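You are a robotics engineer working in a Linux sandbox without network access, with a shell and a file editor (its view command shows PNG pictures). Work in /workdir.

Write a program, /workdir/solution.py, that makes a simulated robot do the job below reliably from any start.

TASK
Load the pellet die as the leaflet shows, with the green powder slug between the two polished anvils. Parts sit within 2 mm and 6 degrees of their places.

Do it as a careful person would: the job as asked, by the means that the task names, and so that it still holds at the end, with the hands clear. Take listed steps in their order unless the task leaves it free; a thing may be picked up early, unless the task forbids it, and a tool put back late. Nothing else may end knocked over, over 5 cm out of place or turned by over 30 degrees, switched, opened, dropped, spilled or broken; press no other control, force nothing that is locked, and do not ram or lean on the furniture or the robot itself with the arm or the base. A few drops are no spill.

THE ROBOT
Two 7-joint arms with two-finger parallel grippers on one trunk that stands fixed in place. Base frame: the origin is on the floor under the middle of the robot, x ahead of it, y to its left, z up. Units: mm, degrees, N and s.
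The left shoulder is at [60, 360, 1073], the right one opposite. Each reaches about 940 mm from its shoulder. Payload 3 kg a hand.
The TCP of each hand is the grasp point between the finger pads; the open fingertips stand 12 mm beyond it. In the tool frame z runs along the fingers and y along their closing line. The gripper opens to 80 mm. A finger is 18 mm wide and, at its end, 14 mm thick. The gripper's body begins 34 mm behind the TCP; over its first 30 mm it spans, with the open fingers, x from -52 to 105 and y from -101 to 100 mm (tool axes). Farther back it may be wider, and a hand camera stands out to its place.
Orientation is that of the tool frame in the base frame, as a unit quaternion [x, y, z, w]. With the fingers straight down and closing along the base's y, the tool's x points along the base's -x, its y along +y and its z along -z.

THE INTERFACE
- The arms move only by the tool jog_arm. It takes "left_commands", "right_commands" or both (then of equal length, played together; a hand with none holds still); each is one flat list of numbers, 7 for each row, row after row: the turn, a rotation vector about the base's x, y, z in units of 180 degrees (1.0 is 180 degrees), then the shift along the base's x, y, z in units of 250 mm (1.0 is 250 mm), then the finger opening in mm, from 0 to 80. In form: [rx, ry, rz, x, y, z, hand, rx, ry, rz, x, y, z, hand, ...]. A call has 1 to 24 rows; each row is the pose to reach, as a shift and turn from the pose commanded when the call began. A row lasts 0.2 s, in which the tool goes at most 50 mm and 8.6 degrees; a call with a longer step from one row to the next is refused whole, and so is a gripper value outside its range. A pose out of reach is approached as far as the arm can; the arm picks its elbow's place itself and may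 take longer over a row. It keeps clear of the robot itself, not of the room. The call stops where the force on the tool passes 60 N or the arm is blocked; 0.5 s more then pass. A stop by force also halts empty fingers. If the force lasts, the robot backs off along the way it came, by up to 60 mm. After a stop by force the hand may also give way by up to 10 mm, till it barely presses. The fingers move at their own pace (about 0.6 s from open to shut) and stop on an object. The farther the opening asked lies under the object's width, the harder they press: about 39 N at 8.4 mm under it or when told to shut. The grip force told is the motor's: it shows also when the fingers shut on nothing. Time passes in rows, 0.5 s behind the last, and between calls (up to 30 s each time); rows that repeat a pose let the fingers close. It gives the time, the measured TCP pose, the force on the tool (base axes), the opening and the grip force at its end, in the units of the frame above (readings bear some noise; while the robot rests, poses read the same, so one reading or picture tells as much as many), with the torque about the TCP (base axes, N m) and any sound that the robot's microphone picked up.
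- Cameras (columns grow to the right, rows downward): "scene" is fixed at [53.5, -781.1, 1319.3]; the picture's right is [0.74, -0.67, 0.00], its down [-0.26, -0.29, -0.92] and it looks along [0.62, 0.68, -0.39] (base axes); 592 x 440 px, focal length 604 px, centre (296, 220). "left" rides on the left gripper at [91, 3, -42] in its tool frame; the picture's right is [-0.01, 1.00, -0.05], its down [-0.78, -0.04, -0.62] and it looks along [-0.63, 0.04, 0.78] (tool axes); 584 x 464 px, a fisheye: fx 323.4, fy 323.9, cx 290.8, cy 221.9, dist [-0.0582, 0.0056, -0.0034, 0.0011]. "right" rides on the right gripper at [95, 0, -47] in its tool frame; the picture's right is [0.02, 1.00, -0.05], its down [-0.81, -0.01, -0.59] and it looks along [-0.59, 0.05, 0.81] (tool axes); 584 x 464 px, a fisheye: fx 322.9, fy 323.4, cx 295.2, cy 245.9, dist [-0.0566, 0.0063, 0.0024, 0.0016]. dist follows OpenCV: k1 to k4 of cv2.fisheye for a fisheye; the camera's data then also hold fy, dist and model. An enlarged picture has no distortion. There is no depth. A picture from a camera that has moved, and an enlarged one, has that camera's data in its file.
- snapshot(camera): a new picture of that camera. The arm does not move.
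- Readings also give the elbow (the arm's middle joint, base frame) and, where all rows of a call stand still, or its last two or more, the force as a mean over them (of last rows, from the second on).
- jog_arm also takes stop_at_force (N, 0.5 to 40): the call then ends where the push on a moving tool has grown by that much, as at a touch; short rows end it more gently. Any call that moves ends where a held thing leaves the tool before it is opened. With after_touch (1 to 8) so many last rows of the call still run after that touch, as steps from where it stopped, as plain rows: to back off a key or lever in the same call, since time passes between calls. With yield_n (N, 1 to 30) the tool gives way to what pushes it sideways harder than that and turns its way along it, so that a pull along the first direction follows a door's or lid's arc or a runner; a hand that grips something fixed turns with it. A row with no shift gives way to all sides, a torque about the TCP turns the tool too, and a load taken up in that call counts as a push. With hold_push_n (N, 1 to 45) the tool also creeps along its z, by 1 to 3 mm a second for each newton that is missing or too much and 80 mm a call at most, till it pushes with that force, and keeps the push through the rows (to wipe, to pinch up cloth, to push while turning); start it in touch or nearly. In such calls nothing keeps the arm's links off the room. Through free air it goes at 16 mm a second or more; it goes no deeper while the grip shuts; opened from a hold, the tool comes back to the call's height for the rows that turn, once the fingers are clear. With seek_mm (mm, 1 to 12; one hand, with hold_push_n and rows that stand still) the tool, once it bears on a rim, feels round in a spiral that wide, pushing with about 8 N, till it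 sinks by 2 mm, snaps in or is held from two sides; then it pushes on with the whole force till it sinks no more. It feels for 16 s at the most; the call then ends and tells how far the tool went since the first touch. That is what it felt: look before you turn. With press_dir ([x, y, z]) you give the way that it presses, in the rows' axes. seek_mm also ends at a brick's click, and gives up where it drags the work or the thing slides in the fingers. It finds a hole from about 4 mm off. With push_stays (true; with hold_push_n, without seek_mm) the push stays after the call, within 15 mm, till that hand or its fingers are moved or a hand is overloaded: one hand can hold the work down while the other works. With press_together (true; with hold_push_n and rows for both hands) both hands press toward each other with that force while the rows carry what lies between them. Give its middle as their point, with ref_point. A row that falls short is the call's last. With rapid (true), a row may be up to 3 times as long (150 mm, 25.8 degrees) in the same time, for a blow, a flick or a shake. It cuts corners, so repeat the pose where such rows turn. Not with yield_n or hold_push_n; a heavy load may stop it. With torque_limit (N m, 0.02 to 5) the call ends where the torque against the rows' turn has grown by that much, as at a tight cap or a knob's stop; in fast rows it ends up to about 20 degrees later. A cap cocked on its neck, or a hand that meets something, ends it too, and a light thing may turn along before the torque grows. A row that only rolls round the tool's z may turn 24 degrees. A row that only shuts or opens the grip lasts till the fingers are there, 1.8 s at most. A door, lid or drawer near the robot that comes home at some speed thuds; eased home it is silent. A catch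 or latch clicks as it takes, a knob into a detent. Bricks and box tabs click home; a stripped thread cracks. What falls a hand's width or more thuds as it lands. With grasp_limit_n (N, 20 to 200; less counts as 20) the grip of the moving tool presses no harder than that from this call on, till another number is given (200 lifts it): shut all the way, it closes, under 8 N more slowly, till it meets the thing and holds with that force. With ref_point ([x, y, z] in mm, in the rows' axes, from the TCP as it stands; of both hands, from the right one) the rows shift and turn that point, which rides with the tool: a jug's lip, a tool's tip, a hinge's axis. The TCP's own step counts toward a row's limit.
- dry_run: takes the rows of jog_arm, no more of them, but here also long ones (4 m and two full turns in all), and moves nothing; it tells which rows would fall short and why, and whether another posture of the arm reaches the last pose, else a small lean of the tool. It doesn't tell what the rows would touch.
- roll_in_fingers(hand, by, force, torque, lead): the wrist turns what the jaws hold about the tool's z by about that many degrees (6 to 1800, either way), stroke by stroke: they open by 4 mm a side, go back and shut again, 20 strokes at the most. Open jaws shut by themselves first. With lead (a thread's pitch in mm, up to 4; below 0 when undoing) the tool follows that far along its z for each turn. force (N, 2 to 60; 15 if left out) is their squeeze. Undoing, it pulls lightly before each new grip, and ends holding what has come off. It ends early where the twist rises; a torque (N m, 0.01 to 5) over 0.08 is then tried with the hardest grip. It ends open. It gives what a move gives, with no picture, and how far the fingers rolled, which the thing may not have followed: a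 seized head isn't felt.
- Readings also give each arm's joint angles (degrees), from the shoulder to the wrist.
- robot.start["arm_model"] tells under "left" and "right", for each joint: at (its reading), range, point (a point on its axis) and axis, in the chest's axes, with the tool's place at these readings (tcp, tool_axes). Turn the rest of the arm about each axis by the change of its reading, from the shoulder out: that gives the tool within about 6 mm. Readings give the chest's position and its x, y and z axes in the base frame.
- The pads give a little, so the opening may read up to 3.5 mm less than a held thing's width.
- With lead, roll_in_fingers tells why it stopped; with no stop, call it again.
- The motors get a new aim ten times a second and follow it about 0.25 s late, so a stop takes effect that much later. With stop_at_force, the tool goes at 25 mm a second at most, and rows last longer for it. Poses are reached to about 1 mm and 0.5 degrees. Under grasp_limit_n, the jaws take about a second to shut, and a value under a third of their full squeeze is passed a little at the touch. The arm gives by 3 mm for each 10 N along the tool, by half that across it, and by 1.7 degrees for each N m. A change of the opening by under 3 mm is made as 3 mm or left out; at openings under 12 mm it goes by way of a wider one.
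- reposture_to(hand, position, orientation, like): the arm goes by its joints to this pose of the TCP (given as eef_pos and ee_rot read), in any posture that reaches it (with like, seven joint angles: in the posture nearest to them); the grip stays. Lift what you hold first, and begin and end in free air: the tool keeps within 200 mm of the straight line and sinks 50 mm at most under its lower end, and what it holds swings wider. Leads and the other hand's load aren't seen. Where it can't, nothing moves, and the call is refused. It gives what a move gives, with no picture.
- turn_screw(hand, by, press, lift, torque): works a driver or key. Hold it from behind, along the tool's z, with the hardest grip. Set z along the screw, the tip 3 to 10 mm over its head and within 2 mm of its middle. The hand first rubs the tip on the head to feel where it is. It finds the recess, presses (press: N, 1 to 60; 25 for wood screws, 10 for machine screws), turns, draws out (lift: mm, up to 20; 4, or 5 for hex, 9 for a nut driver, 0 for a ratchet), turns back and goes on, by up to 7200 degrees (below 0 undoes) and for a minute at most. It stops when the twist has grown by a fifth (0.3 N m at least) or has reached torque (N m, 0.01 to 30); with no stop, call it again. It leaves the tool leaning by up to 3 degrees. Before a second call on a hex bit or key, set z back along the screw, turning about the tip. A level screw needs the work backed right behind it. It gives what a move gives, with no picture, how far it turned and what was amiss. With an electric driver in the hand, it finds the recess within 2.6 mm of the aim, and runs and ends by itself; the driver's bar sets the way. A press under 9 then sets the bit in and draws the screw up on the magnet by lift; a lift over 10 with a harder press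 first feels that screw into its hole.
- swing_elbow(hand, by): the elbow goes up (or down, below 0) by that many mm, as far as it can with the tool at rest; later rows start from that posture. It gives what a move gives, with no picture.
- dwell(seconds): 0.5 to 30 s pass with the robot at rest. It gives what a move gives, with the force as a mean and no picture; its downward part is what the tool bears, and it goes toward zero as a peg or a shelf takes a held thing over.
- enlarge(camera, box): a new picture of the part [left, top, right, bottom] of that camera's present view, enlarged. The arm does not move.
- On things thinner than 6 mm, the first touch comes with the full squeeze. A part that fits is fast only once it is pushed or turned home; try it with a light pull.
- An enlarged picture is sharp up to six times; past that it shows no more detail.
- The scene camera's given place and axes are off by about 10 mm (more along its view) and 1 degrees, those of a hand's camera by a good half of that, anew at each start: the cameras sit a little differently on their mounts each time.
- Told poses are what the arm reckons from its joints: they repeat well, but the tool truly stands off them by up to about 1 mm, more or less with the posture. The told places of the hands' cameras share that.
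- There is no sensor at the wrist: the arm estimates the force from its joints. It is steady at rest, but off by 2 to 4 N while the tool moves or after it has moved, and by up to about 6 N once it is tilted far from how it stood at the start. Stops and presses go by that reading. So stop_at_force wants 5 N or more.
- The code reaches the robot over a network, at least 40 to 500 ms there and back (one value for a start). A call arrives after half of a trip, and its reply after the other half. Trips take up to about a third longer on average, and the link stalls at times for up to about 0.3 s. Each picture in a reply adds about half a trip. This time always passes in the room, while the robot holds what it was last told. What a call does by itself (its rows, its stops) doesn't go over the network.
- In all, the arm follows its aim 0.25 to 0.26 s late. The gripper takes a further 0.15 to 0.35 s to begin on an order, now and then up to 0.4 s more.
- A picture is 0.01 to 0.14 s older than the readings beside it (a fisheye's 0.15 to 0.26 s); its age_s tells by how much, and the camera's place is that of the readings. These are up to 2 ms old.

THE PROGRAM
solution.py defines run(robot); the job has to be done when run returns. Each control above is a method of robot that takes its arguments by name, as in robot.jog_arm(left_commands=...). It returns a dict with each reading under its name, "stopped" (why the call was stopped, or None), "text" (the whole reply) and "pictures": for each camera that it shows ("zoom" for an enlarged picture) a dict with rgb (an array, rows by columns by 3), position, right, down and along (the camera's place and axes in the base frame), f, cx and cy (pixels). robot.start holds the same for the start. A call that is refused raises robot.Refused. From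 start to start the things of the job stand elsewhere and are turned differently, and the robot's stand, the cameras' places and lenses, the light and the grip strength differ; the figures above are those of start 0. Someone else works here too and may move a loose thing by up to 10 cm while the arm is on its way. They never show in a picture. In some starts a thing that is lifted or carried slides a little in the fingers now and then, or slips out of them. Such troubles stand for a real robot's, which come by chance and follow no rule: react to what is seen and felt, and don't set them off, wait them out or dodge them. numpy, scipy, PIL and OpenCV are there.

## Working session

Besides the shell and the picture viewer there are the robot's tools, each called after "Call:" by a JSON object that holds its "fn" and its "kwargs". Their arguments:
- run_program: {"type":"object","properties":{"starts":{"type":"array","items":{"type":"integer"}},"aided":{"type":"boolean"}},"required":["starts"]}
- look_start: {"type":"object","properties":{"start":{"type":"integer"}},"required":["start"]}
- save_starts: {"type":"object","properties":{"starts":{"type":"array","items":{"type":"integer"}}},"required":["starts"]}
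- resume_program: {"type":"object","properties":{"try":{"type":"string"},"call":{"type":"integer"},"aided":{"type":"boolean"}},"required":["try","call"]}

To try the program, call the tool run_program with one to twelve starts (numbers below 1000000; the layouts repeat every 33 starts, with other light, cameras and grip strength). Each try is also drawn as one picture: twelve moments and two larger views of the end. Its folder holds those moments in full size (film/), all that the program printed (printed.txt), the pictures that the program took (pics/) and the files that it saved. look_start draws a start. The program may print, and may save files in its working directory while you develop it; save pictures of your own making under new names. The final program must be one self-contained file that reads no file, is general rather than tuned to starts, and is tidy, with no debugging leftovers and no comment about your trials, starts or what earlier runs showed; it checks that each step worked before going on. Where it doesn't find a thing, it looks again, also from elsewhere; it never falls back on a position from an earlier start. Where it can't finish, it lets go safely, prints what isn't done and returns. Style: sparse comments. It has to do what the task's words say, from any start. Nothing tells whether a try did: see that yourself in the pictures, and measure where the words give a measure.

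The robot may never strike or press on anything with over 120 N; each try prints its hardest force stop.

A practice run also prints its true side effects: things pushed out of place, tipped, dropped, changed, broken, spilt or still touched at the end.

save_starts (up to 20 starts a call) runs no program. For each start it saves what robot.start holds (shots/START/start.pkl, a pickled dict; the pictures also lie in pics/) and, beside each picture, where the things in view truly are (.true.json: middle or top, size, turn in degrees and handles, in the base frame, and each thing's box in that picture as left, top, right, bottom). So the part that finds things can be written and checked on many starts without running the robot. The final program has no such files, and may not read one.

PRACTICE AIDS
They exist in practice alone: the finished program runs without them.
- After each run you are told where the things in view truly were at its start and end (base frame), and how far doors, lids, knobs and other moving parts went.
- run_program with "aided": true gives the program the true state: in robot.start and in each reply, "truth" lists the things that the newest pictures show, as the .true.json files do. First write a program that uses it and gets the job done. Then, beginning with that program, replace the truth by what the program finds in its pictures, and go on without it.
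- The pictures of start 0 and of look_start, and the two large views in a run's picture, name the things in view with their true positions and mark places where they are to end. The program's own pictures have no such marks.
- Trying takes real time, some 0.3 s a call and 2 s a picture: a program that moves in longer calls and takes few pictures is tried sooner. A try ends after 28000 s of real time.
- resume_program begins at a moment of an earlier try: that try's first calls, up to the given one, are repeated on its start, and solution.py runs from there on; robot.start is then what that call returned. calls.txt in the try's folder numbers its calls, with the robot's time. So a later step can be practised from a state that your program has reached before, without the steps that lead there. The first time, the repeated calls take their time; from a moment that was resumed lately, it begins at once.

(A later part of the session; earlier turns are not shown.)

```bash
cd /workdir && cat dev/src/a_head.py dev/src/c_arm.py
```

```text
"""Loads the pellet die: large ring, anvil, barrel, slug, anvil, plunger, small ring.

A hand pose is [x, y, z, yaw, lean, roll]: yaw is the bearing of the camera's side and lean raises
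that side. A part pose is the middle of its underside and its tilts about the base's x and y.
"""
import contextlib
import copy
import functools
import itertools
from collections import Counter, namedtuple

import cv2
import numpy as np
from scipy.optimize import least_squares
from scipy.spatial.transform import Rotation

UP = np.array([0., 0., 1.])
RISE = np.array([0., 0., 1., 0., 0., 0.])


def pin(radius, height, chamfer):
    return [(0, 0), (radius - chamfer, 0), (radius, chamfer), (radius, height - chamfer),
            (radius - chamfer, height), (0, height)]


def ring(inner, outer):
    return [(inner + 1.4, 0), (outer - 1.5, 0), (outer, 1.45), (outer, 3.55),
            (outer - 1.5, 5), (inner + 1.4, 5), (inner, 3.6), (inner, 1.4)]


# Outlines as (radius, height) at nominal size; their common scale is measured.
PROFILES = {
    'foot': [(0, 0), (39, 0), (40, 1), (40, 19), (39, 20), (17, 20), (17, 25.4), (16.5, 26), (17, 26.5),
             (17, 30.5), (16.5, 31), (11.15, 31), (10.2, 30.1), (10.2, 26.9), (11.1, 26), (0, 26)],
    'small ring': ring(10.25, 17),
    'slug': pin(9.6, 12, .8),
    'barrel': [(17.5, 0), (24.6, 0), (25, .4), (25, 6), (24.6, 6.4), (25, 6.8), (25, 47.5), (24.5, 48),
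               (11.4, 48), (10.25, 46.8), (10.25, 6), (17.5, 6)],
    'large ring': ring(17.25, 24),
    'plunger': pin(9.95, 50, 1.2),
    'anvil': pin(9.95, 16, .85),
}
RADIUS = {name: max(r for r, _ in profile) for name, profile in PROFILES.items()}
HEIGHT = {name: max(z for _, z in profile) for name, profile in PROFILES.items()}
COLOUR = {'small ring': 'red', 'slug': 'green', 'large ring': 'dark'}
RINGS = ('large ring', 'small ring')
RING_WALL = 6.75
WALL_OPENING = 3
# From this tilt on, one side of the large ring stands clear of its post.
TIPPED = 4.5
FALLEN = 60

# Heights of the part's underside over the foot's: when looked at, at first touch, when let go and
# when seated. tips is the height of the fingertips over the part's underside.
Step = namedtuple('Step', 'name hover entry release seat tips')
STEPS = (
    Step('large ring', 58, 31, 28.8, 20, 1.6),
    Step('anvil', 56, 31, 26.3, 25.9, 7),
    Step('barrel', 92, 42, 24.4, 24.2, 28),
    Step('slug', 96, 72.2, 68.7, 41.4, 4.8),
    Step('anvil', 96, 72.2, 66, 53.2, 7.6),
    Step('plunger', 100, 72.2, 69, 68.7, 30),
    Step('small ring', 136, 118.7, 84, 72.3, .6),
)

BENCH_GUESS = 850
BOARD_SIZE = np.array([300., 150.])
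BOARD_THICKNESS = 10
PEDESTAL_HEIGHT = 8
POST_HEIGHT = 12
LEAFLET_DEPTH = 193
LEAFLET_TOP = np.array([186., 0., 265.])

# Straight edges of one shut finger, in tool axes.
FINGER_EDGES = np.array([
    [(8.48, 9.54, 10.9), (8.92, 9.38, -5.5)], [(9.2, 8.06, -5.84), (-9.2, 8.06, -5.84)],
    [(8.82, 14.24, 9.19), (8.65, 14.42, -5.31)], [(8.78, 15.59, -5.63), (10.43, 25.41, -22.85)],
    [(-9.2, 8.06, -5.84), (-10.41, 17.18, -21.75)], [(7.03, -.09, 11.09), (6.32, 14.05, 11.69)],
    [(-8.72, 0, -5.36), (-8.92, 9.38, -5.5)], [(8.72, 0, -5.36), (8.92, 9.38, -5.5)]])
# Boxes (low corner, high corner) in tool axes, mirrored in y.
FINGER_BOXES = np.array([
    [(-9, 0, 4), (9, 16, 12)], [(-9, 0, -6), (9, 19, 4)], [(-10.5, 0, -34), (10.5, 26.5, -6)]])
HAND_BOXES = np.array([
    [(-23, -104, -50), (23, 104, -34)], [(-27, -104, -64), (27, 104, -50)],
    [(-32, -104, -100), (32, 104, -64)], [(-53, -18, -87), (-23, 18, -43)],
    [(70, -24, -66), (112, 24, -23)], [(30, -14, -112), (95, 14, -50)],
    [(-46, -46, -160), (46, 46, -100)], [(0, -85, -145), (85, 85, -110)]], float)
# The wrist's boxes have their x toward the shoulder.
WRIST_BOXES = np.array([[(-52, -55, -265), (150, 55, -150)], [(35, -125, -265), (260, 125, -155)]], float)
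WRIST_BACK, WRIST_ASIDE, ARM_LENGTH = 207, 88, 719
LEANS = (0, -8, 10, -15, 18, 25, 32)
ALL_LEANS = LEANS + (-20, 40, 47)


class Setback(Exception):
    """A step went wrong in a way that a new look and a new try may mend."""


def unit(vectors):
    return vectors / np.maximum(np.linalg.norm(vectors, axis=-1, keepdims=True), 1e-9)


def heading(degrees):
    angle = np.radians(degrees)
    return np.stack([np.cos(angle), np.sin(angle), 0 * angle], -1)


def bearing(vectors):
    return np.degrees(np.arctan2(vectors[..., 1], vectors[..., 0]))


def apart(points, other):
    return np.linalg.norm(points[..., :2] - other[..., :2], axis=-1)


def wrapped(degrees, period=360):
    return (degrees + period / 2) % period - period / 2


def circle(radius, height, count):
    return radius * heading(np.arange(count) * 360 / count) + height * UP


def grid(spans, step):
    axes = [step * np.arange(-int(span / step), int(span / step) + 1) for span in spans]
    return np.stack(np.meshgrid(*axes, indexing='ij'), -1).reshape(-1, len(spans))


def corners(box):
    return np.array(list(itertools.product(*np.transpose(box))))


def orientation(poses):
    angles = np.asarray(poses)[..., 3:] * [1, -1, 1] + [0, 0, 180]
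    turns = Rotation.from_euler('ZYX', angles.reshape(-1, 3), degrees=True)
    return turns.as_matrix().reshape(angles.shape + (3,))


def attitude(pose):
    return cv2.Rodrigues(np.radians([pose[3], pose[4], 0.]))[0]


def upright(position):
    return np.r_[position[:3], 0., 0.]


def pointing(position, axis):
    turn = unit(np.cross(UP, axis)) * np.degrees(np.arctan2(np.hypot(*axis[:2]), axis[2]))
    return np.r_[position[:3], turn[:2]]


def tilt(pose):
    return np.hypot(pose[3], pose[4])


def downhill(pose):
    return unit(np.array([pose[4], -pose[3], 0.]))


class Arm:
    def __init__(self, robot, side):
        self.robot, self.side, self.readings = robot, side, dict(robot.start)
        self.mount, self.calibrated = np.zeros(6), False
        self.opening = round(self.width)
        self.pose = np.array([0, 0, 0, 180., 0, 0])
        self.pose = self.measured()
        self.lens = robot.start['pictures'].get(side) or robot.snapshot(camera=side)['pictures'][side]
        self.lens_pose = self.pose.copy()

        model = robot.start['arm_model'][side]
        self.shoulder = np.add(model['point'][0], robot.start['chest position'])
        twist = (bearing(np.array(model['tool_axes'][0])) - bearing(np.subtract(model['tcp'], model['point'][0]))) % 360
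        ends = twist + np.sign(model['axis'][6][2]) * (np.array(model['range'][6]) - model['at'][6])
        self.twists = np.arange(ends.min() + 12, ends.max() - 11, 8)
        self.rest = np.r_[self.shoulder + [300, 40 * np.sign(self.shoulder[1]), 130], 180, 0, 0]

    @property
    def width(self):
        return self.readings[self.side + '_grip_width']

    @property
    def squeeze(self):
        return self.readings[self.side + '_finger_force']

    @property
    def joints(self):
        return self.readings[self.side + '_joint angles']

    def measured(self):
        angles = Rotation.from_quat(self.readings[self.side + '_ee_rot']).as_euler('ZYX', degrees=True)
        angles = self.pose[3:] + wrapped(angles * [1, -1, 1] - [0, 0, 180] - self.pose[3:])
        return np.r_[self.readings[self.side + '_eef_pos'], angles]

    def from_tool(self, points):
        pose = self.measured()
        return pose[:3] + np.asarray(points) @ orientation(pose).T

    def follow(self, poses, opening=None, **limits):
        """Plays the poses as rows and returns why they were stopped, if they were."""
        if opening is not None:
            self.opening = int(np.clip(round(opening), 0, 80))
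        for start in range(0, len(poses), 24):
            part = np.array(poses[start:start + 24])
            turns = Rotation.from_matrix(orientation(part) @ orientation(self.pose).T).as_rotvec() / np.pi
            rows = np.c_[turns, (part[:, :3] - self.pose[:3]) / 250, np.full(len(part), self.opening)]
            reply = self.robot.jog_arm(**{self.side + '_commands': rows.ravel().tolist()}, **limits)
            self.readings.update(reply)
            self.pose = part[len(part) // 2]
            reached, why = self.measured(), reply['stopped']
            if not why and 'out of reach' in reply['text'] and abs(reached - part[-1]).max() > 2:
                why = 'out of reach'
            self.pose = reached if why or 'seek_mm' in limits else part[-1]
            if why:
                #D say('STOP', why, reached, 'aim', part[-1], reply[self.side + '_ft_force'], self.width, self.squeeze, np.array(self.joints))
                return why
        return None

    def move(self, pose, speed=40, opening=None, rest=0, **limits):
        return self.follow([*path([self.pose, pose], speed)] + [pose] * rest, opening, **limits)

    def grip(self, opening, gently=False):
        self.follow([self.pose] * (6 if gently else 3), opening, grasp_limit_n=20 if gently else 200)

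    def unwind(self):
        """Brings an elbow that has drifted aside back up; for use in free air only."""
        if abs(self.joints[2]) > 25:
            #D say('unwind', np.array(self.joints))
            like = [*self.robot.start[self.side + '_joint angles'][:3], self.joints[3], 0, *self.joints[5:]]
            turn = Rotation.from_matrix(orientation(self.pose)).as_quat()
            with contextlib.suppress(self.robot.Refused):
                self.readings.update(self.robot.reposture_to(
                    hand=self.side, position=self.pose[:3].tolist(), orientation=turn.tolist(), like=like))
                self.pose = self.measured()
            #D say('unwound', np.array(self.joints))

    def settle(self, pose, speed=15):
        """Goes to a pose in free air and takes out what the arm is off by."""
        for _ in range(3):
            if self.move(pose, speed, rest=1):
                continue
            miss = self.measured() - pose
            off = abs(miss) > .7
            if not off.any():
                return
            #D say('settle miss', miss)
            if abs(miss).max() > 12:
                break
            self.pose = pose + off * np.r_[np.round(miss[:3]), miss[3:]]
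        if abs(self.measured() - pose).max() > 1.5:
            self.pose = self.measured()
            raise Setback('the hand did not get to its place')

    def camera(self, poses):
        """Where the camera's eye and axes would be at these poses."""
        eye, axes = mounted(self.lens, self.mount)
        turn = orientation(poses) @ orientation(self.lens_pose).T
        return poses[..., :3] + turn @ (eye - self.lens_pose[:3]), turn @ axes

    def enlarge(self, point, radius):
        eye, axes = self.camera(self.measured())
        rows, columns = self.lens['rgb'].shape[:2]
        half = min(self.lens['f'] * np.arctan(radius / np.linalg.norm(point - eye)), rows / 2 - 1)
        x, y = np.clip(fisheye(self.lens, (point - eye) @ axes), half, [columns - half, rows - half])
        reply = self.robot.enlarge(camera=self.side, box=[int(v) for v in (x - half, y - half, x + half, y + half)])
        self.readings.update(reply)
        picture = reply['pictures']['zoom']
        centre = np.array([picture['cx'], picture['cy']]) - .5
        return View(picture['rgb'], *mounted(picture, self.mount), picture['f'], centre), picture

    def hide_hand(self, view):
        for box, side in itertools.product(FINGER_BOXES, (-1, 1)):
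            view.hide(self.from_tool((corners(box) + [0, self.width / 2, 0]) * [1, side, 1]))
        view.hide(self.from_tool(corners([(-32, -104, -36), (18, 104, -34)])))
        #D record(self, view)
        return view

    def zoom(self, point, radius):
        return self.hide_hand(self.enlarge(point[:3], radius)[0])

    def top_view(self, size=900, focal=290):
        """The whole fisheye picture, redrawn as if the camera looked straight down."""
        reply = self.robot.snapshot(camera=self.side)
        self.readings.update(reply)
        picture = reply['pictures'][self.side]
        eye, axes = mounted(picture, self.mount)
        down = np.diag([1., -1., -1.])
        rays = np.dstack([*np.meshgrid(*[np.arange(size) - size / 2] * 2), np.full((size, size), focal)])
        rays = rays @ down @ axes
        pixels = fisheye(picture, rays) - .5
        view = View(View.sample(picture['rgb'], pixels), eye, down, focal, np.full(2, size / 2))
        inside = (pixels > 3).all(2) & (pixels < np.array(picture['rgb'].shape[1::-1]) - 4).all(2)
        view.clear &= inside & (unit(rays)[..., 2] > .6)
        view.stand = self.pose
        return self.hide_hand(view)

    def finger_edges(self):
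        starts, spans = FINGER_EDGES[:, :1], FINGER_EDGES[:, 1:] - FINGER_EDGES[:, :1]
        points = (starts + np.linspace(.12, .88, 12)[:, None] * spans).reshape(-1, 3) + [0, self.width / 2, 0]
        tangents = np.repeat(unit(spans[:, 0]), 12, 0)
        points, tangents = (np.r_[half, half * [1, -1, 1]] for half in (points, tangents))
        return self.from_tool(points), tangents @ orientation(self.measured()).T

    def calibrate(self):
        """Finds how the camera really sits on the hand from pictures of the fingers."""
        self.mount = np.zeros(6)
        self.grip(24)
        view, _ = self.enlarge(self.from_tool([0, 0, -6]), 70)
        points, tangents = self.finger_edges()
        for spans, step, blur in (((20, 20, 27), 1.5, 3), ((2, 2, 5), .4, 1.5)):
            shifts = self.mount[:3] + grid(spans, step)
            self.mount[:3] = shifts[view.match(points[::2], tangents[::2], -shifts @ view.axes.T, blur)[0].argmax()]
        shots = [(*self.enlarge(self.from_tool([0, 0, -5]), 38), points, tangents)]
        self.grip(80)
        shots += [(*self.enlarge(self.from_tool([3, y, -4]), 22), *self.finger_edges()) for y in (-51, 51)]

        def errors(mount):
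            gaps = []
            for (view, picture, points, _), (_, found, edge, normals) in zip(shots, snaps):
                view.eye, view.axes = mounted(picture, mount)
                gaps.append(((view.project(points[found]) - edge) * normals).sum(1))
            return np.r_[np.concatenate(gaps), mount[3:]]
        for reach in (14, 8, 4, 2.5, 2.5):
            snaps = [view.snap(points, tangents, reach) for view, _, points, tangents in shots]
            self.mount = least_squares(errors, self.mount, loss='cauchy', f_scale=reach / 4).x
            close = abs(errors(self.mount)) < 1
        self.calibrated = close.sum() > .45 * sum(snap[0].sum() for snap in snaps)
        #D say('mount', self.side, self.mount, close.sum() / sum(snap[0].sum() for snap in snaps))

    def spare_reach(self, poses):
        """How much farther the arm could stretch; negative where a pose is out of reach."""
        along = orientation(poses)[..., 2]
        span = poses[..., :3] - WRIST_BACK * along - self.shoulder
        axial = (span * along).sum(-1)
        radial = np.linalg.norm(span - axial[..., None] * along, axis=-1)
        twist = poses[..., 3] - bearing(poses[..., :3] - self.shoulder)
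        turnable = (twist > self.twists[0] - 6) & (twist < self.twists[-1] + 6)
        return np.where(turnable, ARM_LENGTH - np.hypot(axial, radial - WRIST_ASIDE), -1)

    def clearance(self, poses, opening, obstacles):
        """At each pose, the least gap between the hand and the obstacles (x, y, z, radius)."""
        turns = orientation(poses)
        along = turns[..., 2]
        sideways = unit(np.cross(along, self.shoulder - poses[:, :3]))
        wrist = np.stack([np.cross(sideways, along), sideways, along], -1)
        offsets = (obstacles[:, :3] - poses[:, None, :3]).astype(np.float32)
        gaps = np.inf
        for axes, boxes in ((turns, np.r_[FINGER_BOXES + [0, opening / 2, 0], HAND_BOXES]), (wrist, WRIST_BOXES)):
            x, y, z = np.ascontiguousarray(np.moveaxis(offsets @ axes.astype(np.float32), -1, 0))
            for low, high in boxes.astype(np.float32):
                outside = sum((v - np.clip(v, a, b)) ** 2 for v, a, b in zip((x, abs(y), z), low, high))
                gaps = np.minimum(gaps, outside)
        return (np.sqrt(gaps) - obstacles[:, 3]).min(1, initial=99)


def path(waypoints, speed):
    """Poses along the waypoints, at most speed (mm) and 8 degrees apart."""
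    poses = []
    for start, end in zip(waypoints, waypoints[1:]):
        count = np.ceil(max(np.linalg.norm(end[:3] - start[:3]) / speed, np.linalg.norm(end[3:] - start[3:]) / 8))
        poses.extend(np.linspace(start, end, int(count) + 1)[1:])
    return np.array(poses or waypoints[-1:])


class Grip(namedtuple('Grip', 'lean tips width aside')):
    """A way to hold a part: the fingers' lowest corner is `tips` over its underside, `aside` of its axis."""

    def pose(self, part_pose, yaw):
        yaw = np.asarray(yaw, float)
        cos, sin = np.cos(np.radians(self.lean)), np.sin(np.radians(self.lean))
        pad = np.clip(-self.lean / (8 if self.tips > 3 else 3), -5, 5)
        held = part_pose[:3] + (self.aside * heading(yaw - 90) + 2.5 * UP) @ attitude(part_pose).T
        tcp = held - (pad * cos + 9 * sin) * heading(yaw) + (self.tips - 2.5 + 12 * cos + 8.5 * abs(sin)) * UP
        return np.concatenate([tcp, np.stack([yaw, 0 * yaw + self.lean, 0 * yaw], -1)], -1)
```

```bash
cd /workdir && cat dev/src/b_vision.py
```

```text
class View:
    """A picture without distortion, with its camera's place in the base frame."""

    def __init__(self, rgb, eye, axes, focal, centre):
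        self.rgb, self.eye, self.axes, self.focal, self.centre = rgb, eye, axes, focal, centre
        self.clear = np.zeros(rgb.shape[:2], np.uint8)
        self.clear[4:-4, 4:-4] = 1
        self.tensors, self.stand = {}, None

    def project(self, points):
        local = (points - self.eye) @ self.axes
        return self.centre + self.focal * local[..., :2] / np.maximum(local[..., 2:], 1)

    def pixel_size(self, point):
        return (point[:3] - self.eye) @ self.axes[:, 2] / self.focal

    def hide(self, points):
        cv2.fillConvexPoly(self.clear, cv2.convexHull(self.project(points).astype(np.int32)), 0)

    def without(self, hulls):
        view = copy.copy(self)
        view.colours, view.clear = self.colours, self.clear.copy()
        for points in hulls:
            view.hide(points)
        return view

    @staticmethod
    def sample(image, pixels):
        table = np.clip(pixels, -9, 9999).astype(np.float32).reshape(-1, pixels.shape[-2], 2)
        return cv2.remap(image, table, None, cv2.INTER_LINEAR).reshape(pixels.shape[:-1] + image.shape[2:])

    def colours(self):
        smooth = cv2.GaussianBlur(self.rgb, (0, 0), 1).astype(np.float32)
        grey, log = smooth.mean(2), np.log(smooth + 4)
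        lit = (self.clear > 0) & (grey >= np.percentile(grey[self.clear > 0], 30))
        red, yellow = (d - np.median(d[lit]) for d in (log[..., 0] - log[..., 1], log[..., 1] - log[..., 2]))
        bright = grey > .4 * np.percentile(grey[lit], 85)
        wood = bright & (red + yellow > .17) & (red > .02) & (red < .28) & (yellow > red - .03) & (yellow < .7)
        masks = {'wood': wood, 'red': (red > .35) & (red > yellow), 'green': (red < -.25) & (red + yellow < .4),
                 'dark': ~bright & (abs(red) < .25), 'steel': (red + yellow < .17) & (abs(red) < .25)}
        return dict({name: mask.astype(np.float32) for name, mask in masks.items()}, grey=grey, log=log)

    def normals(self, points, tangents):
        pixels = self.project(points)
        return pixels, unit(self.project(points + .1 * tangents) - pixels)[..., ::-1] * [-1, 1]

    def edges(self, pixels, normals, blur):
        """The contrast across and along the expected edges."""
        if blur not in self.tensors:
            smooth = cv2.GaussianBlur(self.rgb.astype(np.float32), (0, 0), blur)
            gx, gy = (cv2.Sobel(smooth, cv2.CV_32F, a, 1 - a, scale=blur / 8) for a in (1, 0))
            total = np.ones((1, 3), np.float32)
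            self.tensors[blur] = cv2.merge([cv2.transform(p, total) for p in (gx * gx, gx * gy, gy * gy)])
        xx, xy, yy = np.moveaxis(self.sample(self.tensors[blur], pixels), -1, 0)
        nx, ny = np.moveaxis(normals.astype(np.float32), -1, 0)
        across = nx * nx * xx + 2 * nx * ny * xy + ny * ny * yy
        return np.sqrt(abs(across)), np.sqrt(abs(xx + yy - across))

    def match(self, points, tangents, shifts, blur):
        """For each shift of the points, their summed edge evidence and how many of them are in sight."""
        normals, sums = self.normals(points, tangents)[1], []
        for part in np.array_split(shifts, len(shifts) // 2000 + 1):
            pixels = self.project(points + part[:, None])
            across, along = self.edges(pixels, normals, blur)
            edge, seen = np.maximum(across - 1.5 * along, 0), self.sample(self.clear, pixels)
            sums.append([(seen * edge / (edge + 4)).sum(1), seen.sum(1)])
        return np.concatenate(sums, 1)

    def snap(self, points, tangents, reach):
        """Which points are in sight, which have an edge within reach (pixels), and those edges."""
        pixels, normals = self.normals(points, tangents)
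        steps = np.arange(-np.ceil(reach) - 1, np.ceil(reach) + 2)
        across, along = self.edges(pixels[:, None] + steps[:, None] * normals[:, None], normals[:, None], 1)
        mid = across[:, 1:-1]
        peaks = (mid >= across[:, :-2]) & (mid > across[:, 2:]) & (mid > 2) & (mid > 2 * along[:, 1:-1])
        best = (peaks * np.sqrt(mid) * np.exp(-(steps[1:-1] / reach) ** 2)).argmax(1)
        before, peak, after = (across[np.arange(len(best)), best + i] for i in range(3))
        offset = steps[best + 1] + .5 * (before - after) / np.minimum(before - 2 * peak + after, -1e-6)
        seen = self.sample(self.clear, pixels) > 0
        found = seen & peaks.any(1)
        return seen, found, (pixels + offset[:, None] * normals)[found], normals[found]


def mounted(picture, mount):
    """The camera's eye and axes, corrected by the mount's shift and turn."""
    axes = Rotation.from_matrix(np.stack([picture[key] for key in ('right', 'down', 'along')], 1)).as_matrix()
    return picture['position'] + axes @ mount[:3], axes @ cv2.Rodrigues(np.radians(mount[3:]))[0]


def fisheye(lens, rays):
    radial = np.hypot(rays[..., 0], rays[..., 1]) + 1e-9
    angle = np.arctan2(radial, rays[..., 2])
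    bent = angle * np.polyval([*lens['dist'][::-1], 1], angle * angle) / radial
    return rays[..., :2] * bent[..., None] * [lens['f'], lens['fy']] + [lens['cx'], lens['cy']]


def best_fit(fits):
    return max(fits, key=lambda fit: fit[1])


@functools.lru_cache(None)
def section(layers):
    """The filled half section of a stack, in tenths of a millimetre."""
    image = np.zeros((1400, 500), np.uint8)
    for name, height in layers:
        polygon = np.round((np.array(PROFILES[name]) + [0, height + 5]) * 160).astype(np.int32)
        cv2.fillPoly(image, [polygon], 1, shift=4)
    return cv2.erode(image, np.ones((3, 3), np.uint8))


class Shape:
    """A stack of (name, height) layers; those before `first` only hide the others."""

    def __init__(self, layers, scale, first=0):
        self.layers, self.scale, self.first = tuple(layers), scale, first

    def outline(self, view, pose, spacing):
        """Points and tangents of the edges that the view can see, in the shape's own axes."""
        eye = (view.eye - pose[:3]) @ attitude(pose) / self.scale
        points, tangents = [], []
        for name, height in self.layers[self.first:]:
            profile = PROFILES[name]
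            for (r, z), (next_r, next_z) in zip(profile, profile[1:] + profile[:1]):
                if r > 0:
                    points.append(circle(r, height + z, int(2 * np.pi * r / spacing)))
                    tangents.append(np.cross(UP, points[-1]) / r)
                if 0 < r == next_r and next_z - z > 3:
                    for side in np.degrees(np.arccos(r / max(r, np.hypot(*eye[:2])))) * np.array([-1, 1]):
                        levels = height + np.arange(z + 1, next_z - .9, spacing / 2)
                        points.append(r * heading(bearing(eye) + side) + levels[:, None] * UP)
                        tangents.append(np.tile(UP, (len(levels), 1)))
        points, tangents = np.concatenate(points), np.concatenate(tangents)
        rays = points[:, None] + np.r_[.3:3:.3, 3:20, 20:130:3][:, None] * unit(eye - points)[:, None]
        column = np.clip(np.round(np.hypot(rays[..., 0], rays[..., 1]) * 10), 0, 499).astype(int)
        row = np.clip(np.round((rays[..., 2] + 5) * 10), 0, 1399).astype(int)
        free = ~section(self.layers)[row, column].any(1)
        free[0] |= not free.any()
        return points[free] * self.scale, tangents[free]

    def search(self, views, pose, shifts, blur, spacing=3):
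        """The best of the shifted poses and its score from 0 to 1."""
        turn, sums, count = attitude(pose), 0, 0
        for view in views:
            points, tangents = self.outline(view, pose, spacing)
            sums = sums + view.match(points @ turn.T + pose[:3], tangents @ turn.T, shifts, blur)
            count += len(points)
        scores = sums[0] / np.maximum(sums[1], .4 * count)
        return pose + np.r_[shifts[scores.argmax()], 0, 0], scores.max()

    def fit(self, views, pose, rise=.6, tip=.01, stretch=1e-5, reaches=(3, 2, 1.5)):
        """The refined pose and the share of the outline that has an edge.

        rise, tip and stretch tell how far the height, the tilt and the scale may well be off.
        """
        prior, slack = np.r_[pose, 1.], np.array([20, 20, rise, tip, tip, stretch])
        state, share = prior.copy(), 0
        for reach in reaches:
            turn, matches, seen_count = attitude(state), [], 0
            for view in views:
                points, tangents = self.outline(view, state, 1.2)
                seen, found, edge, normals = view.snap(state[5] * points @ turn.T + state[:3],
                                                       tangents @ turn.T, reach)
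                matches.append((view, points[found], edge, normals))
                seen_count += max(seen.sum(), .3 * len(seen))
            count = sum(len(match[1]) for match in matches)
            share = count / seen_count
            if count < 12:
                return pose, 0

            def errors(x):
                turned = attitude(x).T * x[5]
                gaps = np.concatenate([((v.project(p @ turned + x[:3]) - e) * n).sum(1) for v, p, e, n in matches])
                soft = np.sign(gaps) * np.sqrt(np.log1p((4 * gaps / reach) ** 2))
                return np.r_[soft * np.sqrt(12 / count), (x - prior) / slack]
            state = state + least_squares(lambda d: errors(state + d), np.zeros(6), method='lm', max_nfev=80).x
        if stretch > 1e-3:
            self.scale *= state[5]
        return state[:5], share

    def locate(self, view, pose, span, rise=.6):
        """Finds the shape in one view, within span of the pose and at about its height."""
        pixel = view.pixel_size(pose)
        coarse, _ = self.search([view], pose, grid((span, span, 0), 3 * pixel), 2.5)
        ray = unit(coarse[:3] - view.eye)
        depths = grid((2.5 * rise / abs(ray[2]),), 5 * pixel) * ray
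        fine, _ = self.search([view], coarse, (grid((9 * pixel, 9 * pixel, 0), pixel)[:, None] + depths).reshape(-1, 3), 1)
        return self.fit([view], fine, rise)

    def locate_fallen(self, views, spot):
        """Finds a part near a spot on the ground, whether it stands or lies."""
        name, pixel = self.layers[0][0], views[0].pixel_size(spot)
        radius, height = RADIUS[name] * self.scale, HEIGHT[name] * self.scale
        lying = [pointing(spot + radius * UP - height / 2 * axis, axis)
                 for axis in heading(np.arange(0, 360 if name == 'barrel' else 180, 10))]
        shifts = grid((12 + height / 4, 12 + height / 4, 6), 2)
        rough = [self.search(views, pose, shifts, round(1.5 / pixel)) for pose in [upright(spot)] + lying]
        reaches = np.array([2.5, 2, 1.5, 1, .6, .4]) / pixel
        #D say('fallen', np.array([r[1] for r in rough]) * 100)
        return best_fit(self.fit(views, pose, 5, 15, reaches=reaches)
                        for pose, _ in rough[:1] + sorted(rough[1:], key=lambda fit: fit[1])[-3:])

    def silhouette_scores(self, view, poses, margin):
        """How well a ring at each pose has its colour inside its outline and another one outside."""
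        name = self.layers[-1][0]
        profile = np.array(PROFILES[name]) * self.scale
        turns = Rotation.from_rotvec(np.c_[poses[:, 3:], 0 * poses[:, 0]], degrees=True).as_matrix()
        eyes = (view.eye - poses[:, None, :3]) @ turns
        radial = np.tile(circle(1, 0, 30), (2, 1))
        toward = np.stack(np.broadcast_arrays((eyes * radial).sum(-1), eyes[..., 2]), -1) - profile.mean(0)
        normals = unit(toward[..., ::-1]) * np.repeat([[1, -1], [-1, 1]], 30, 0)
        rim = profile[(normals @ profile.T).argmax(-1)] + margin * np.array([-normals, normals])
        points = (rim[..., :1] * radial + rim[..., 1:] * UP) @ turns.swapaxes(1, 2) + poses[:, None, :3]
        pixels = view.project(points)
        shades = view.sample(view.colours['log'], pixels)
        step = np.linalg.norm(shades[0] - shades[1], axis=-1)
        inside, outside = view.sample(view.colours[COLOUR[name]], pixels)
        seen = view.sample(view.clear, pixels).all(0) & (unit(eyes)[..., 2] > .17)
        return (seen * inside * (1 - outside / 2) * step / (step + .2)).sum(1) / np.maximum(seen.sum(1), 40)

    def locate_ring(self, view, pose, span, rise):
        """Finds a ring that may lie or hang askew, by breeding the best of many guesses."""
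        chance, basis, ray = np.random.default_rng(0), np.eye(5), pose[:3] - view.eye
        basis[2, :3] = ray / ray[2]
        bounds = np.array([span, span, rise, 36, 36])
        offsets = chance.uniform(-1, 1, (8000, 5)) * bounds
        for margin in (3, 3, 2.5, 2, 1.6, 1.3, 1, .8, .6, .5, .4, .3, .3):
            scores = self.silhouette_scores(view, upright(pose) + offsets @ basis, margin)
            best = offsets[np.argsort(scores - .001 * tilt(offsets.T))[-40:]]
            mixes = best[chance.integers(40, size=(3, 500))]
            jitter = chance.normal(0, .15 * margin, (500, 5)) * [1, 1, 2, 4, 4]
            offsets = np.clip(mixes[0] + .5 * (mixes[1] - mixes[2]) + jitter, -bounds, bounds)
        guesses = upright(pose) + best[-10:].mean(0) @ basis, self.locate(view, upright(pose), span, 1.5)[0]
        return best_fit(self.fit([view], guess, 3, 10, reaches=(2.5, 2)) for guess in guesses)
```

```bash
cd /workdir && cat dev/src/d_bench.py dev/src/shim.py
```

```text
# The ways in which a ring that has fallen is looked for: level, then tilted toward all sides.
SLANTS = np.pad(np.r_[circle(0, 0, 1), circle(12, 0, 6), circle(23, 0, 10)][:, :2], [(0, 0), (3, 0)])


class Part:
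    def __init__(self, name, pose):
        self.name, self.pose, self.origin, self.misses = name, pose, pose[:3], 0


def column(pose, radius, height):
    """An upright cylinder as obstacle points."""
    rims = [circle(radius, z, int(radius) + 4) for z in np.arange(height, 0, -14)]
    points = np.concatenate(rims + [circle(radius / 2, height, 4)]) @ attitude(pose).T + pose[:3]
    return np.c_[points, np.full(len(points), 2.)]


def easel():
    """Points of the leaflet's easel from a front corner: x toward its back, y along it."""
    slope = np.linspace(0, 1, 41)[:, None] * LEAFLET_TOP
    panel = [slope[i % 2::2] + [0, y, 0] for i, y in enumerate((15, 30, 50, 75, 100, 130, 160))]
    strut = np.linspace([LEAFLET_DEPTH, 60, 0], .7 * LEAFLET_TOP + [0, 60, 0], 12)
    return np.concatenate([slope, *panel, strut, (strut + [0, 60, 0]) / 2])


def wood_maps(views, cells):
    pixels = [view.project(cells) for view in views]
    seen = np.array([view.sample(view.clear, p) > 0 for view, p in zip(views, pixels)])
    return np.array([view.sample(view.colours['wood'], p) for view, p in zip(views, pixels)]) * seen, seen


def peaks(cells, scores, count, spacing):
    found = []
    while len(found) < count and len(cells):
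        found.append(cells[scores.argmax()])
        others = apart(cells, found[-1]) >= spacing
        cells, scores = cells[others], scores[others]
    return found


class Bench:
    """What has been seen of the things on the bench."""

    def __init__(self):
        self.level, self.scale = BENCH_GUESS, 1.
        self.board = self.board_axes = self.board_size = self.die = None
        self.layers = [('foot', 0)]
        self.parts, self.posts, self.doubts = [], {}, []
        self.leaflet = np.zeros((0, 4))

    def shape(self, name):
        return Shape(self.layers if name == 'foot' else [(name, 0)], self.scale)

    def middle(self, name, pose):
        return pose[:3] + attitude(pose) @ UP * HEIGHT[name] * self.scale / 2

    def hull(self, name, pose, margin=.5):
        rims = [circle(RADIUS[name] * self.scale + margin, z * self.scale, 24) for z in (0, HEIGHT[name])]
        return np.concatenate(rims) @ attitude(pose).T + pose[:3]

    def on_board(self, points, inset=0):
        return (abs((points[..., :3] - self.board) @ self.board_axes)[..., :2] < self.board_size / 2 - inset).all(-1)

    def around_board(self, margin, step):
        """Cells on the board and on the bench around it, each at the height of its surface."""
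        cells = grid((*self.board_size / 2 + margin, 0), step) @ self.board_axes.T + self.board
        cells[~self.on_board(cells), 2] = self.level
        return cells

    def post(self, name):
        return self.board + self.board_axes @ self.posts[name]

    def on_post(self, points):
        return sum(apart(points, self.post(name)) < RADIUS[name] for name in self.posts) > 0

    def on_die(self, points):
        return apart(points, self.die) < RADIUS['foot'] * self.scale

    def ground(self, points, inset=0):
        return self.level + BOARD_THICKNESS * (self.board is not None and self.on_board(points, inset))

    def surface(self, points):
        rise = PEDESTAL_HEIGHT * self.on_post(points) + STEPS[0].seat * self.scale * self.on_die(points)
        return self.ground(points) + rise

    def grounded(self, poses, opening):
        """At each pose, whether the hand would meet the bench or the board."""
        half = np.concatenate([corners(box) for box in HAND_BOXES] + [corners(FINGER_BOXES[0]) + [0, opening / 2, -3]])
        points = poses[..., None, :3] + np.r_[half, half * [1, -1, 1]] @ orientation(poses).swapaxes(-1, -2)
        return (points[..., 2] < self.ground(points, -2) + .5).any(-1)

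    def free_spots(self, radius):
        cells = self.around_board(-radius - 5, 4)
        room = apart(cells[:, None], self.obstacles()).min(1) - radius
        roomy = room >= min(7, room.max())
        return [upright(cell) for cell in peaks(cells[roomy], room[roomy], 8, 25)]

    def may_be_back(self, direction):
        """The robot stands at the bench's front or at its end, and then either side may be the back."""
        return self.board @ direction > -350

    def fence(self):
        """Stands for the equipment behind the board."""
        points = np.zeros((0, 3))
        for outward in filter(self.may_be_back, np.outer([-1, 1], self.board_axes[:, 1])):
            distance = max([135] + [(pose[:3] - self.board) @ outward + 85 for _, pose in self.things()])
            wall = grid((360, 0, 20), 20) @ self.board_axes.T
            points = np.r_[points, wall + self.board + distance * outward + 55 * UP]
        return np.c_[points, np.full(len(points), 7.)]

    def things(self, handled=None, die=True):
        """The names and poses of the die's layers and of the loose parts."""
        layers = self.layers if die and self.die is not None else []
        return ([(name, upright(self.die[:3] + z * self.scale * UP)) for name, z in layers]
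                + [(part.name, part.pose) for part in self.parts if part is not handled])

    def obstacles(self, handled=None, die=True):
        """Points (x, y, z, radius) of all things but the handled part and its post."""
        if self.board is None:
            return self.leaflet
        k, clouds = self.scale, [self.leaflet, self.fence()]
        clouds += [column(pose, RADIUS[name] * k, HEIGHT[name] * k) for name, pose in self.things(handled, die)]
        for name in self.posts:
            if not (handled and handled.name == name and self.on_post(handled.pose)):
                clouds.append(column(upright(self.post(name)), RADIUS[name] * .95, POST_HEIGHT - 1))
        return np.concatenate(clouds)

    def find_board(self, views, known_size=False):
        step = 2
        cells = grid((450, 600, 0), step).reshape(451, 601, 3) + [620, 0, self.level + BOARD_THICKNESS]
        wood, seen = wood_maps(views, cells)
        mask = (wood.sum(0) > .7 * seen.sum(0)).astype(np.uint8)
        mask = cv2.morphologyEx(mask, cv2.MORPH_OPEN, np.ones((3, 3), np.uint8))
        mask = cv2.morphologyEx(mask, cv2.MORPH_CLOSE, np.ones((5, 5), np.uint8))
        best, most = None, .2
        for contour in cv2.findContours(mask, cv2.RETR_EXTERNAL, cv2.CHAIN_APPROX_SIMPLE)[0]:
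            sides = np.sort(cv2.minAreaRect(contour)[1])[::-1] * step
            likeness = cv2.contourArea(contour) * step ** 2 / np.maximum(sides, BOARD_SIZE).prod()
            if likeness > most:
                best, most = contour, likeness
        if best is None:
            return False
        inside = cells[cv2.drawContours(np.zeros_like(mask), [best], 0, 1, cv2.FILLED) > 0]
        rim = cells[tuple(cv2.convexHull(best)[:, 0, ::-1].T)]
        sides = np.roll(rim, 1, 0) - rim
        angles = np.arange(0, 90, .5)
        yaw = angles[(np.linalg.norm(sides, axis=1) * np.exp(-wrapped(bearing(sides) - angles[:, None], 90) ** 2 / 8)).sum(1).argmax()]
        if np.ptp(inside @ heading(yaw)) < np.ptp(inside @ heading(yaw + 90)):
            yaw += 90
        if self.board_axes is not None and heading(yaw) @ self.board_axes[:, 0] < 0:
            yaw += 180
        axes = np.stack([heading(yaw), heading(yaw + 90), UP], 1)
        low, high = np.percentile(inside @ axes, [1.5, 98.5], axis=0)
        size = (high - low)[:2] / .97
        #D say('board', axes @ (low + high) / 2, yaw, size, most, board_truth())
        if known_size and abs(size - self.board_size).max() > 10:
            return False
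        self.board, self.board_axes, self.board_size = axes @ (low + high) / 2, axes, size
        return True

    def find_level(self, views):
        """Finds where the views agree best on the wood; the parts on it make that seem 9 mm too high."""
        cells = grid((200, 120, 0), 2).reshape(201, 121, 3) @ self.board_axes.T + self.board

        def disagreement(rise):
            wood, seen = wood_maps(views, cells + rise * UP)
            return wood.std(0)[seen.all(0)].sum() / (1 + wood.mean(0)[seen.all(0)].sum())
        self.level += min(range(-30, 51, 2), key=disagreement) - 9

    def colour_share(self, name, views, positions, pose=np.zeros(5)):
        top = [r for r, z in PROFILES[name] if z == HEIGHT[name]]
        face = circle(32, 20, 8) if name == 'foot' else circle(np.mean(top), HEIGHT[name], 8)
        right = seen = 0
        for view in views:
            pixels = view.project(positions[:, None] + face @ attitude(pose).T * self.scale)
            clear = view.sample(view.clear, pixels)
            right = right + (clear * view.sample(view.colours[COLOUR.get(name, 'steel')], pixels)).sum(1)
            seen = seen + clear.sum(1)
        return right / np.maximum(seen, 3)

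    def likely_poses(self, name, views, cells, slant):
        """The poses at which the views show a rim of the part's size and colour."""
        rim = circle(RADIUS[name] - .4, max(z for r, z in PROFILES[name] if r == RADIUS[name]), 20) * self.scale
        turn, middle = attitude(slant).T, cells.mean(0)
        edges, seen = sum(view.match(rim @ turn + middle, unit(np.cross(UP, rim)) @ turn, cells - middle, 1.5)
                          for view in views)
        scores = edges / (seen + 8)
        best = np.argsort(scores)[-3000:]
        scores = scores[best] * (.3 + self.colour_share(name, views, cells[best], slant))
        return [upright(cell) + slant for cell in peaks(cells[best], scores, 2 if slant.any() else 8, 6)]

    def weigh(self, name, views, pose, rise):
        """The best fit near the pose and how well the views bear it out."""
        shape = self.shape(name)
        pose, score = shape.search(views, pose, grid((4, 4, rise), 1), 1)
        score *= .3 + .7 * self.colour_share(name, views, pose[None, :3], pose)[0]
        return score * .8 ** sum(apart(pose, doubt) < 6 for doubt in self.doubts), pose

    def find(self, name, views, cells, rise, slants=SLANTS[:1]):
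        poses = [pose for slant in slants for pose in self.likely_poses(name, views, cells, slant)]
        fits = [self.weigh(name, views, pose, rise) for pose in poses]
        #D say('find', name, np.sort([f[0] for f in fits])[::-1][:4] * 100, err(name, max(fits, key=lambda fit: fit[0])[1], self.scale))
        return max(fits, key=lambda fit: fit[0])

    def find_foot(self, views):
        """Finds the bare foot, whose scale is not known yet."""
        cells, fits = self.around_board(230, 3), []
        cells = cells[~self.on_board(cells, -25)]
        for self.scale in np.arange(.9, 1.12, .04):
            fits.append((*self.find('foot', views, cells, 5), self.scale))
        score, die, self.scale = max(fits, key=lambda fit: fit[0])
        if score > .2:
            self.die = die
        return score > .2

    def find_die(self, views):
        score, die = self.weigh('foot', views, self.die, 1)
        #D say('weigh die', score, err('foot', die, self.scale))
        if score < .3:
            cells = self.around_board(300, 2)
            score, die = self.find('foot', views, cells[apart(cells, self.die) < 140], 2)
        if score > .2:
            self.die = np.r_[die[:2], self.die[2:]]
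        return score > .2

    def missing(self):
        wanted = Counter(step.name for step in STEPS[len(self.layers) - 1:])
        return sorted((wanted - Counter(part.name for part in self.parts)).elements(), key=list(PROFILES).index)

    def find_parts(self, views):
        """Confirms the loose parts where they were and searches for those that are not there."""
        for part in list(self.parts):
            score, pose = self.weigh(part.name, views, part.pose, 1)
            #D say('weigh', part.name, score, err(part.name, pose, self.scale))
            part.pose = np.r_[pose[:2], part.pose[2:]]
            if score < .3:
                self.parts.remove(part)
        for name in self.missing():
            if name in RINGS or not self.doubts:
                self.find_part(name, views)

    def unexplained(self, view):
        """The view with the known parts blanked out, so that their edges are not taken for another's."""
        return view.without(self.hull(name, pose, 3) for name, pose in self.things()[1:])

    def vacant_cells(self, name):
        cells, is_ring = self.around_board(220, 2), name in RINGS
        for other, pose in [('foot', self.die)] * (not is_ring) + [(part.name, part.pose) for part in self.parts]:
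            cells = cells[apart(cells, pose) / self.scale > RADIUS[other] + RADIUS[name] - (12 if is_ring else 3)]
        return np.c_[cells[:, :2], self.surface(cells) + is_ring * PEDESTAL_HEIGHT / 2]

    def find_part(self, name, views):
        """Searches the board, and for a ring the bench too; there, much else looks like a steel part."""
        cells, views, is_ring = self.vacant_cells(name), list(map(self.unexplained, views)), name in RINGS
        areas = [self.on_board(cells, -5)] + [~self.on_board(cells)] * is_ring
        slants = [SLANTS[:1]] + [SLANTS[1:]] * (name in self.posts)
        for area, slant in itertools.product(areas, slants):
            score, pose = self.find(name, views, cells[area], 6 if is_ring else 2, slant)
            if score > .3:
                if is_ring and name not in self.posts:
                    self.posts[name] = (pose[:3] - self.board) @ self.board_axes * [1, 1, 0]
                if not tilt(pose):
                    pose[2] = self.surface(pose)
                return self.parts.append(Part(name, pose))

    def novelties(self, pairs):
        """Spots where something unknown has turned up between the old and the new view of each pair."""
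        cells = self.around_board(260, 5)
        cells[:, 2] = self.surface(cells)
        change = seen = np.zeros(len(cells))
        for old, new in pairs:
            differs = np.linalg.norm(new.colours['log'] - old.colours['log'], axis=2) > .3
            blots = cv2.GaussianBlur(differs * new.clear * (1 - new.colours['wood']), (0, 0), 7)
            pixels = new.project(cells + 10 * UP)
            change, seen = change + new.sample(blots * new.clear, pixels), seen + new.sample(new.clear, pixels)
        scores = change / (seen + 1) * .7 ** sum(apart(cells, doubt) < 20 for doubt in self.doubts)
        #D say('novelties', [(s - self.die[:3], scores[apart(cells, s).argmin()]) for s in peaks(cells, scores, 4, 30)])
        return peaks(cells[scores > .2], scores[scores > .2], 3, 30)

    def find_on_shaft(self, step, view):
        """Finds a ring anywhere between the top of its shaft and its seat."""
        shape = self.shape(step.name)
        heights = np.arange(step.entry - 4, step.seat, -9) * self.scale
        return best_fit(shape.locate_ring(view, upright(self.die[:3] + z * UP), 12, 7) for z in heights)

    def find_leaflet(self, views):
        """Fits the end of the leaflet's easel that is next to the die, by its bright edges."""
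        outward = self.board_axes[:, 0] * np.sign((self.die[:3] - self.board) @ self.board_axes[:, 0])
        run = np.linspace(.06, .94, 8)[:, None]
        edges = np.concatenate([run * [LEAFLET_DEPTH, 0, 0], run * LEAFLET_TOP * .45, run * [0, 70, 0],
                                run[::2] * [0, 40, 0] + [LEAFLET_DEPTH, 0, 0]]) + 2 * UP
        inward = np.repeat([[0, 1, 0], [0, 1, 0], [.6, 0, .8], [-1, 0, 0]], [8, 8, 8, 4], 0)

        def search(yaws, side, cells, gap):
            fits = []
            for yaw in yaws:
                axes, sums, count = np.stack([heading(yaw + 90 * side), heading(yaw), UP]), 0, 0
                for view in views:
                    pixels = [view.project(cells[:, None] + (edges + way * inward) @ axes) for way in (gap, -gap)]
                    inner, outer = (view.sample(view.colours['grey'], p) for p in pixels)
                    seen = view.sample(view.clear, pixels[0]) * view.sample(view.clear, pixels[1])
                    sums = sums + (seen * np.clip(5 * (inner - outer) / (inner + outer + 20), -.3, 1)).sum(1)
                    count = count + seen.sum(1)
                scores = sums / (count + 15)
                fits.append((scores.max(), yaw, side, cells[scores.argmax()], axes))
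            return max(fits, key=lambda fit: fit[0])
        cells = grid((120, 220, 0), 5) @ self.board_axes.T + self.die[:3] + 150 * outward
        sides = [side for side in (-1, 1) if self.may_be_back(heading(bearing(outward) + 90 * side))]
        rough = [search(bearing(outward) + np.arange(-27, 28, 3), side, cells, 5) for side in sides]
        fine = [search(yaw + np.arange(-3, 3.1, .5), side, corner + grid((7, 7, 0), 1), 2)
                for _, yaw, side, corner, _ in rough]
        best = max(fit[0] for fit in fine)
        #D for f in fine: say('leaflet', f[0], f[3] + np.array([96.5, 210, 0]) @ f[4], bearing(f[4][1]), leaflet_truth())
        if best > .3:
            points = np.concatenate([easel() @ axes + corner for score, _, _, corner, axes in fine if score > .8 * best])
            self.leaflet = np.c_[points, np.full(len(points), 7.)]
            #D for v in views: v.rec['marks'].append(v.project(points))
        return best > .3




import pickle as _pk, time as _tm, traceback as _tb
np.set_printoptions(precision=1, suppress=True, linewidth=200)
_S = dict(f=None, job=None, truth=[], views=[], n=0, seen={})
_NM = {'foot': 'die foot', 'barrel': 'die barrel', 'anvil': 'polished anvil', 'slug': 'green powder slug', 'plunger': 'long plunger', 'large ring': 'large seal ring', 'small ring': 'small seal ring'}
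def _fmt(x):
    if isinstance(x, (float, np.floating)): return '%.3f' % x if abs(x) < 2 else '%.2f' % x if abs(x) < 100 else '%.1f' % x
    if isinstance(x, (list, tuple)): return '[' + ' '.join(map(_fmt, x)) + ']'
    if isinstance(x, np.ndarray): return '[' + ' '.join('%.1f' % v for v in x.ravel()) + ']'
    return str(x)[:70]
def say(*x):
    j = _S['job']; t = max(a.readings['time_s'] for a in j.arms) if j else 0
    print('%.0f #%d' % (t, len(_S['views']) - 1), *map(_fmt, x), file=_S['f'], flush=True)
def record(arm, view):
    _S['truth'] = arm.readings.get('truth', [])
    for t in _S['truth']: _S['seen'][t['name']] = t
    view.rec = dict(jpg=cv2.imencode('.png', view.rgb)[1], clear=cv2.imencode('.png', view.clear)[1], eye=view.eye, axes=view.axes, focal=view.focal, centre=view.centre, truth=_S['truth'], pose=arm.measured(), side=arm.side, marks=[], n=len(_S['job'].bench.layers), k=_S['job'].bench.scale, fits=[])
    _S['views'].append(view.rec)
def mark(view, shape, pose):
    if hasattr(view, 'rec'):
        p = shape.outline(view, pose, 2)[0]; view.rec['marks'].append(view.project(p @ attitude(pose).T + pose[:3])); view.rec['fits'].append((shape.layers, shape.first, pose))
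def err(name, pose, k):
    T = [t for t in _S['truth'] if t['name'] == _NM[name]] or [t for v in _S['views'][-3:] for t in v['truth'] if t['name'] == _NM[name]]
    if not T: return ''
    c = pose[:3] + attitude(pose) @ UP * HEIGHT[name] * k / 2
    def cen(t): return np.array(t['centre']) + (8.6 * k * heading(t['yaw'] - 90) if name == 'foot' else 0)
    t = min(T, key=lambda t: np.linalg.norm(cen(t) - c)); return 'ERR' + _fmt(c - cen(t)) + (' tilt %d' % t['tilt'] if t['tilt'] else '') + (' yaw %d' % t['yaw'] if name in RINGS else '')
def _t(n): t = _S['seen'].get(n); return t and [t['centre'], t['yaw'], t['size'][:2], t['tilt']]
def board_truth(): return _t('die parts board')
def leaflet_truth(): return _t('die leaflet')
def k_truth(): t = _S['seen'].get('die foot'); return t and t['size'][0] / 80
def debug_run(robot):
    _S['f'] = open('out.txt', 'w')
    try:
        _S['job'] = Job(robot); (globals().get('experiment') or Job.run)(_S['job'])
    except Exception:
        _tb.print_exc(file=_S['f']); _S['f'].flush(); print(_tb.format_exc()[-400:])
    finally:
        say('cpu', _tm.process_time()); _pk.dump(_S['views'], open('views.pkl', 'wb'))
```

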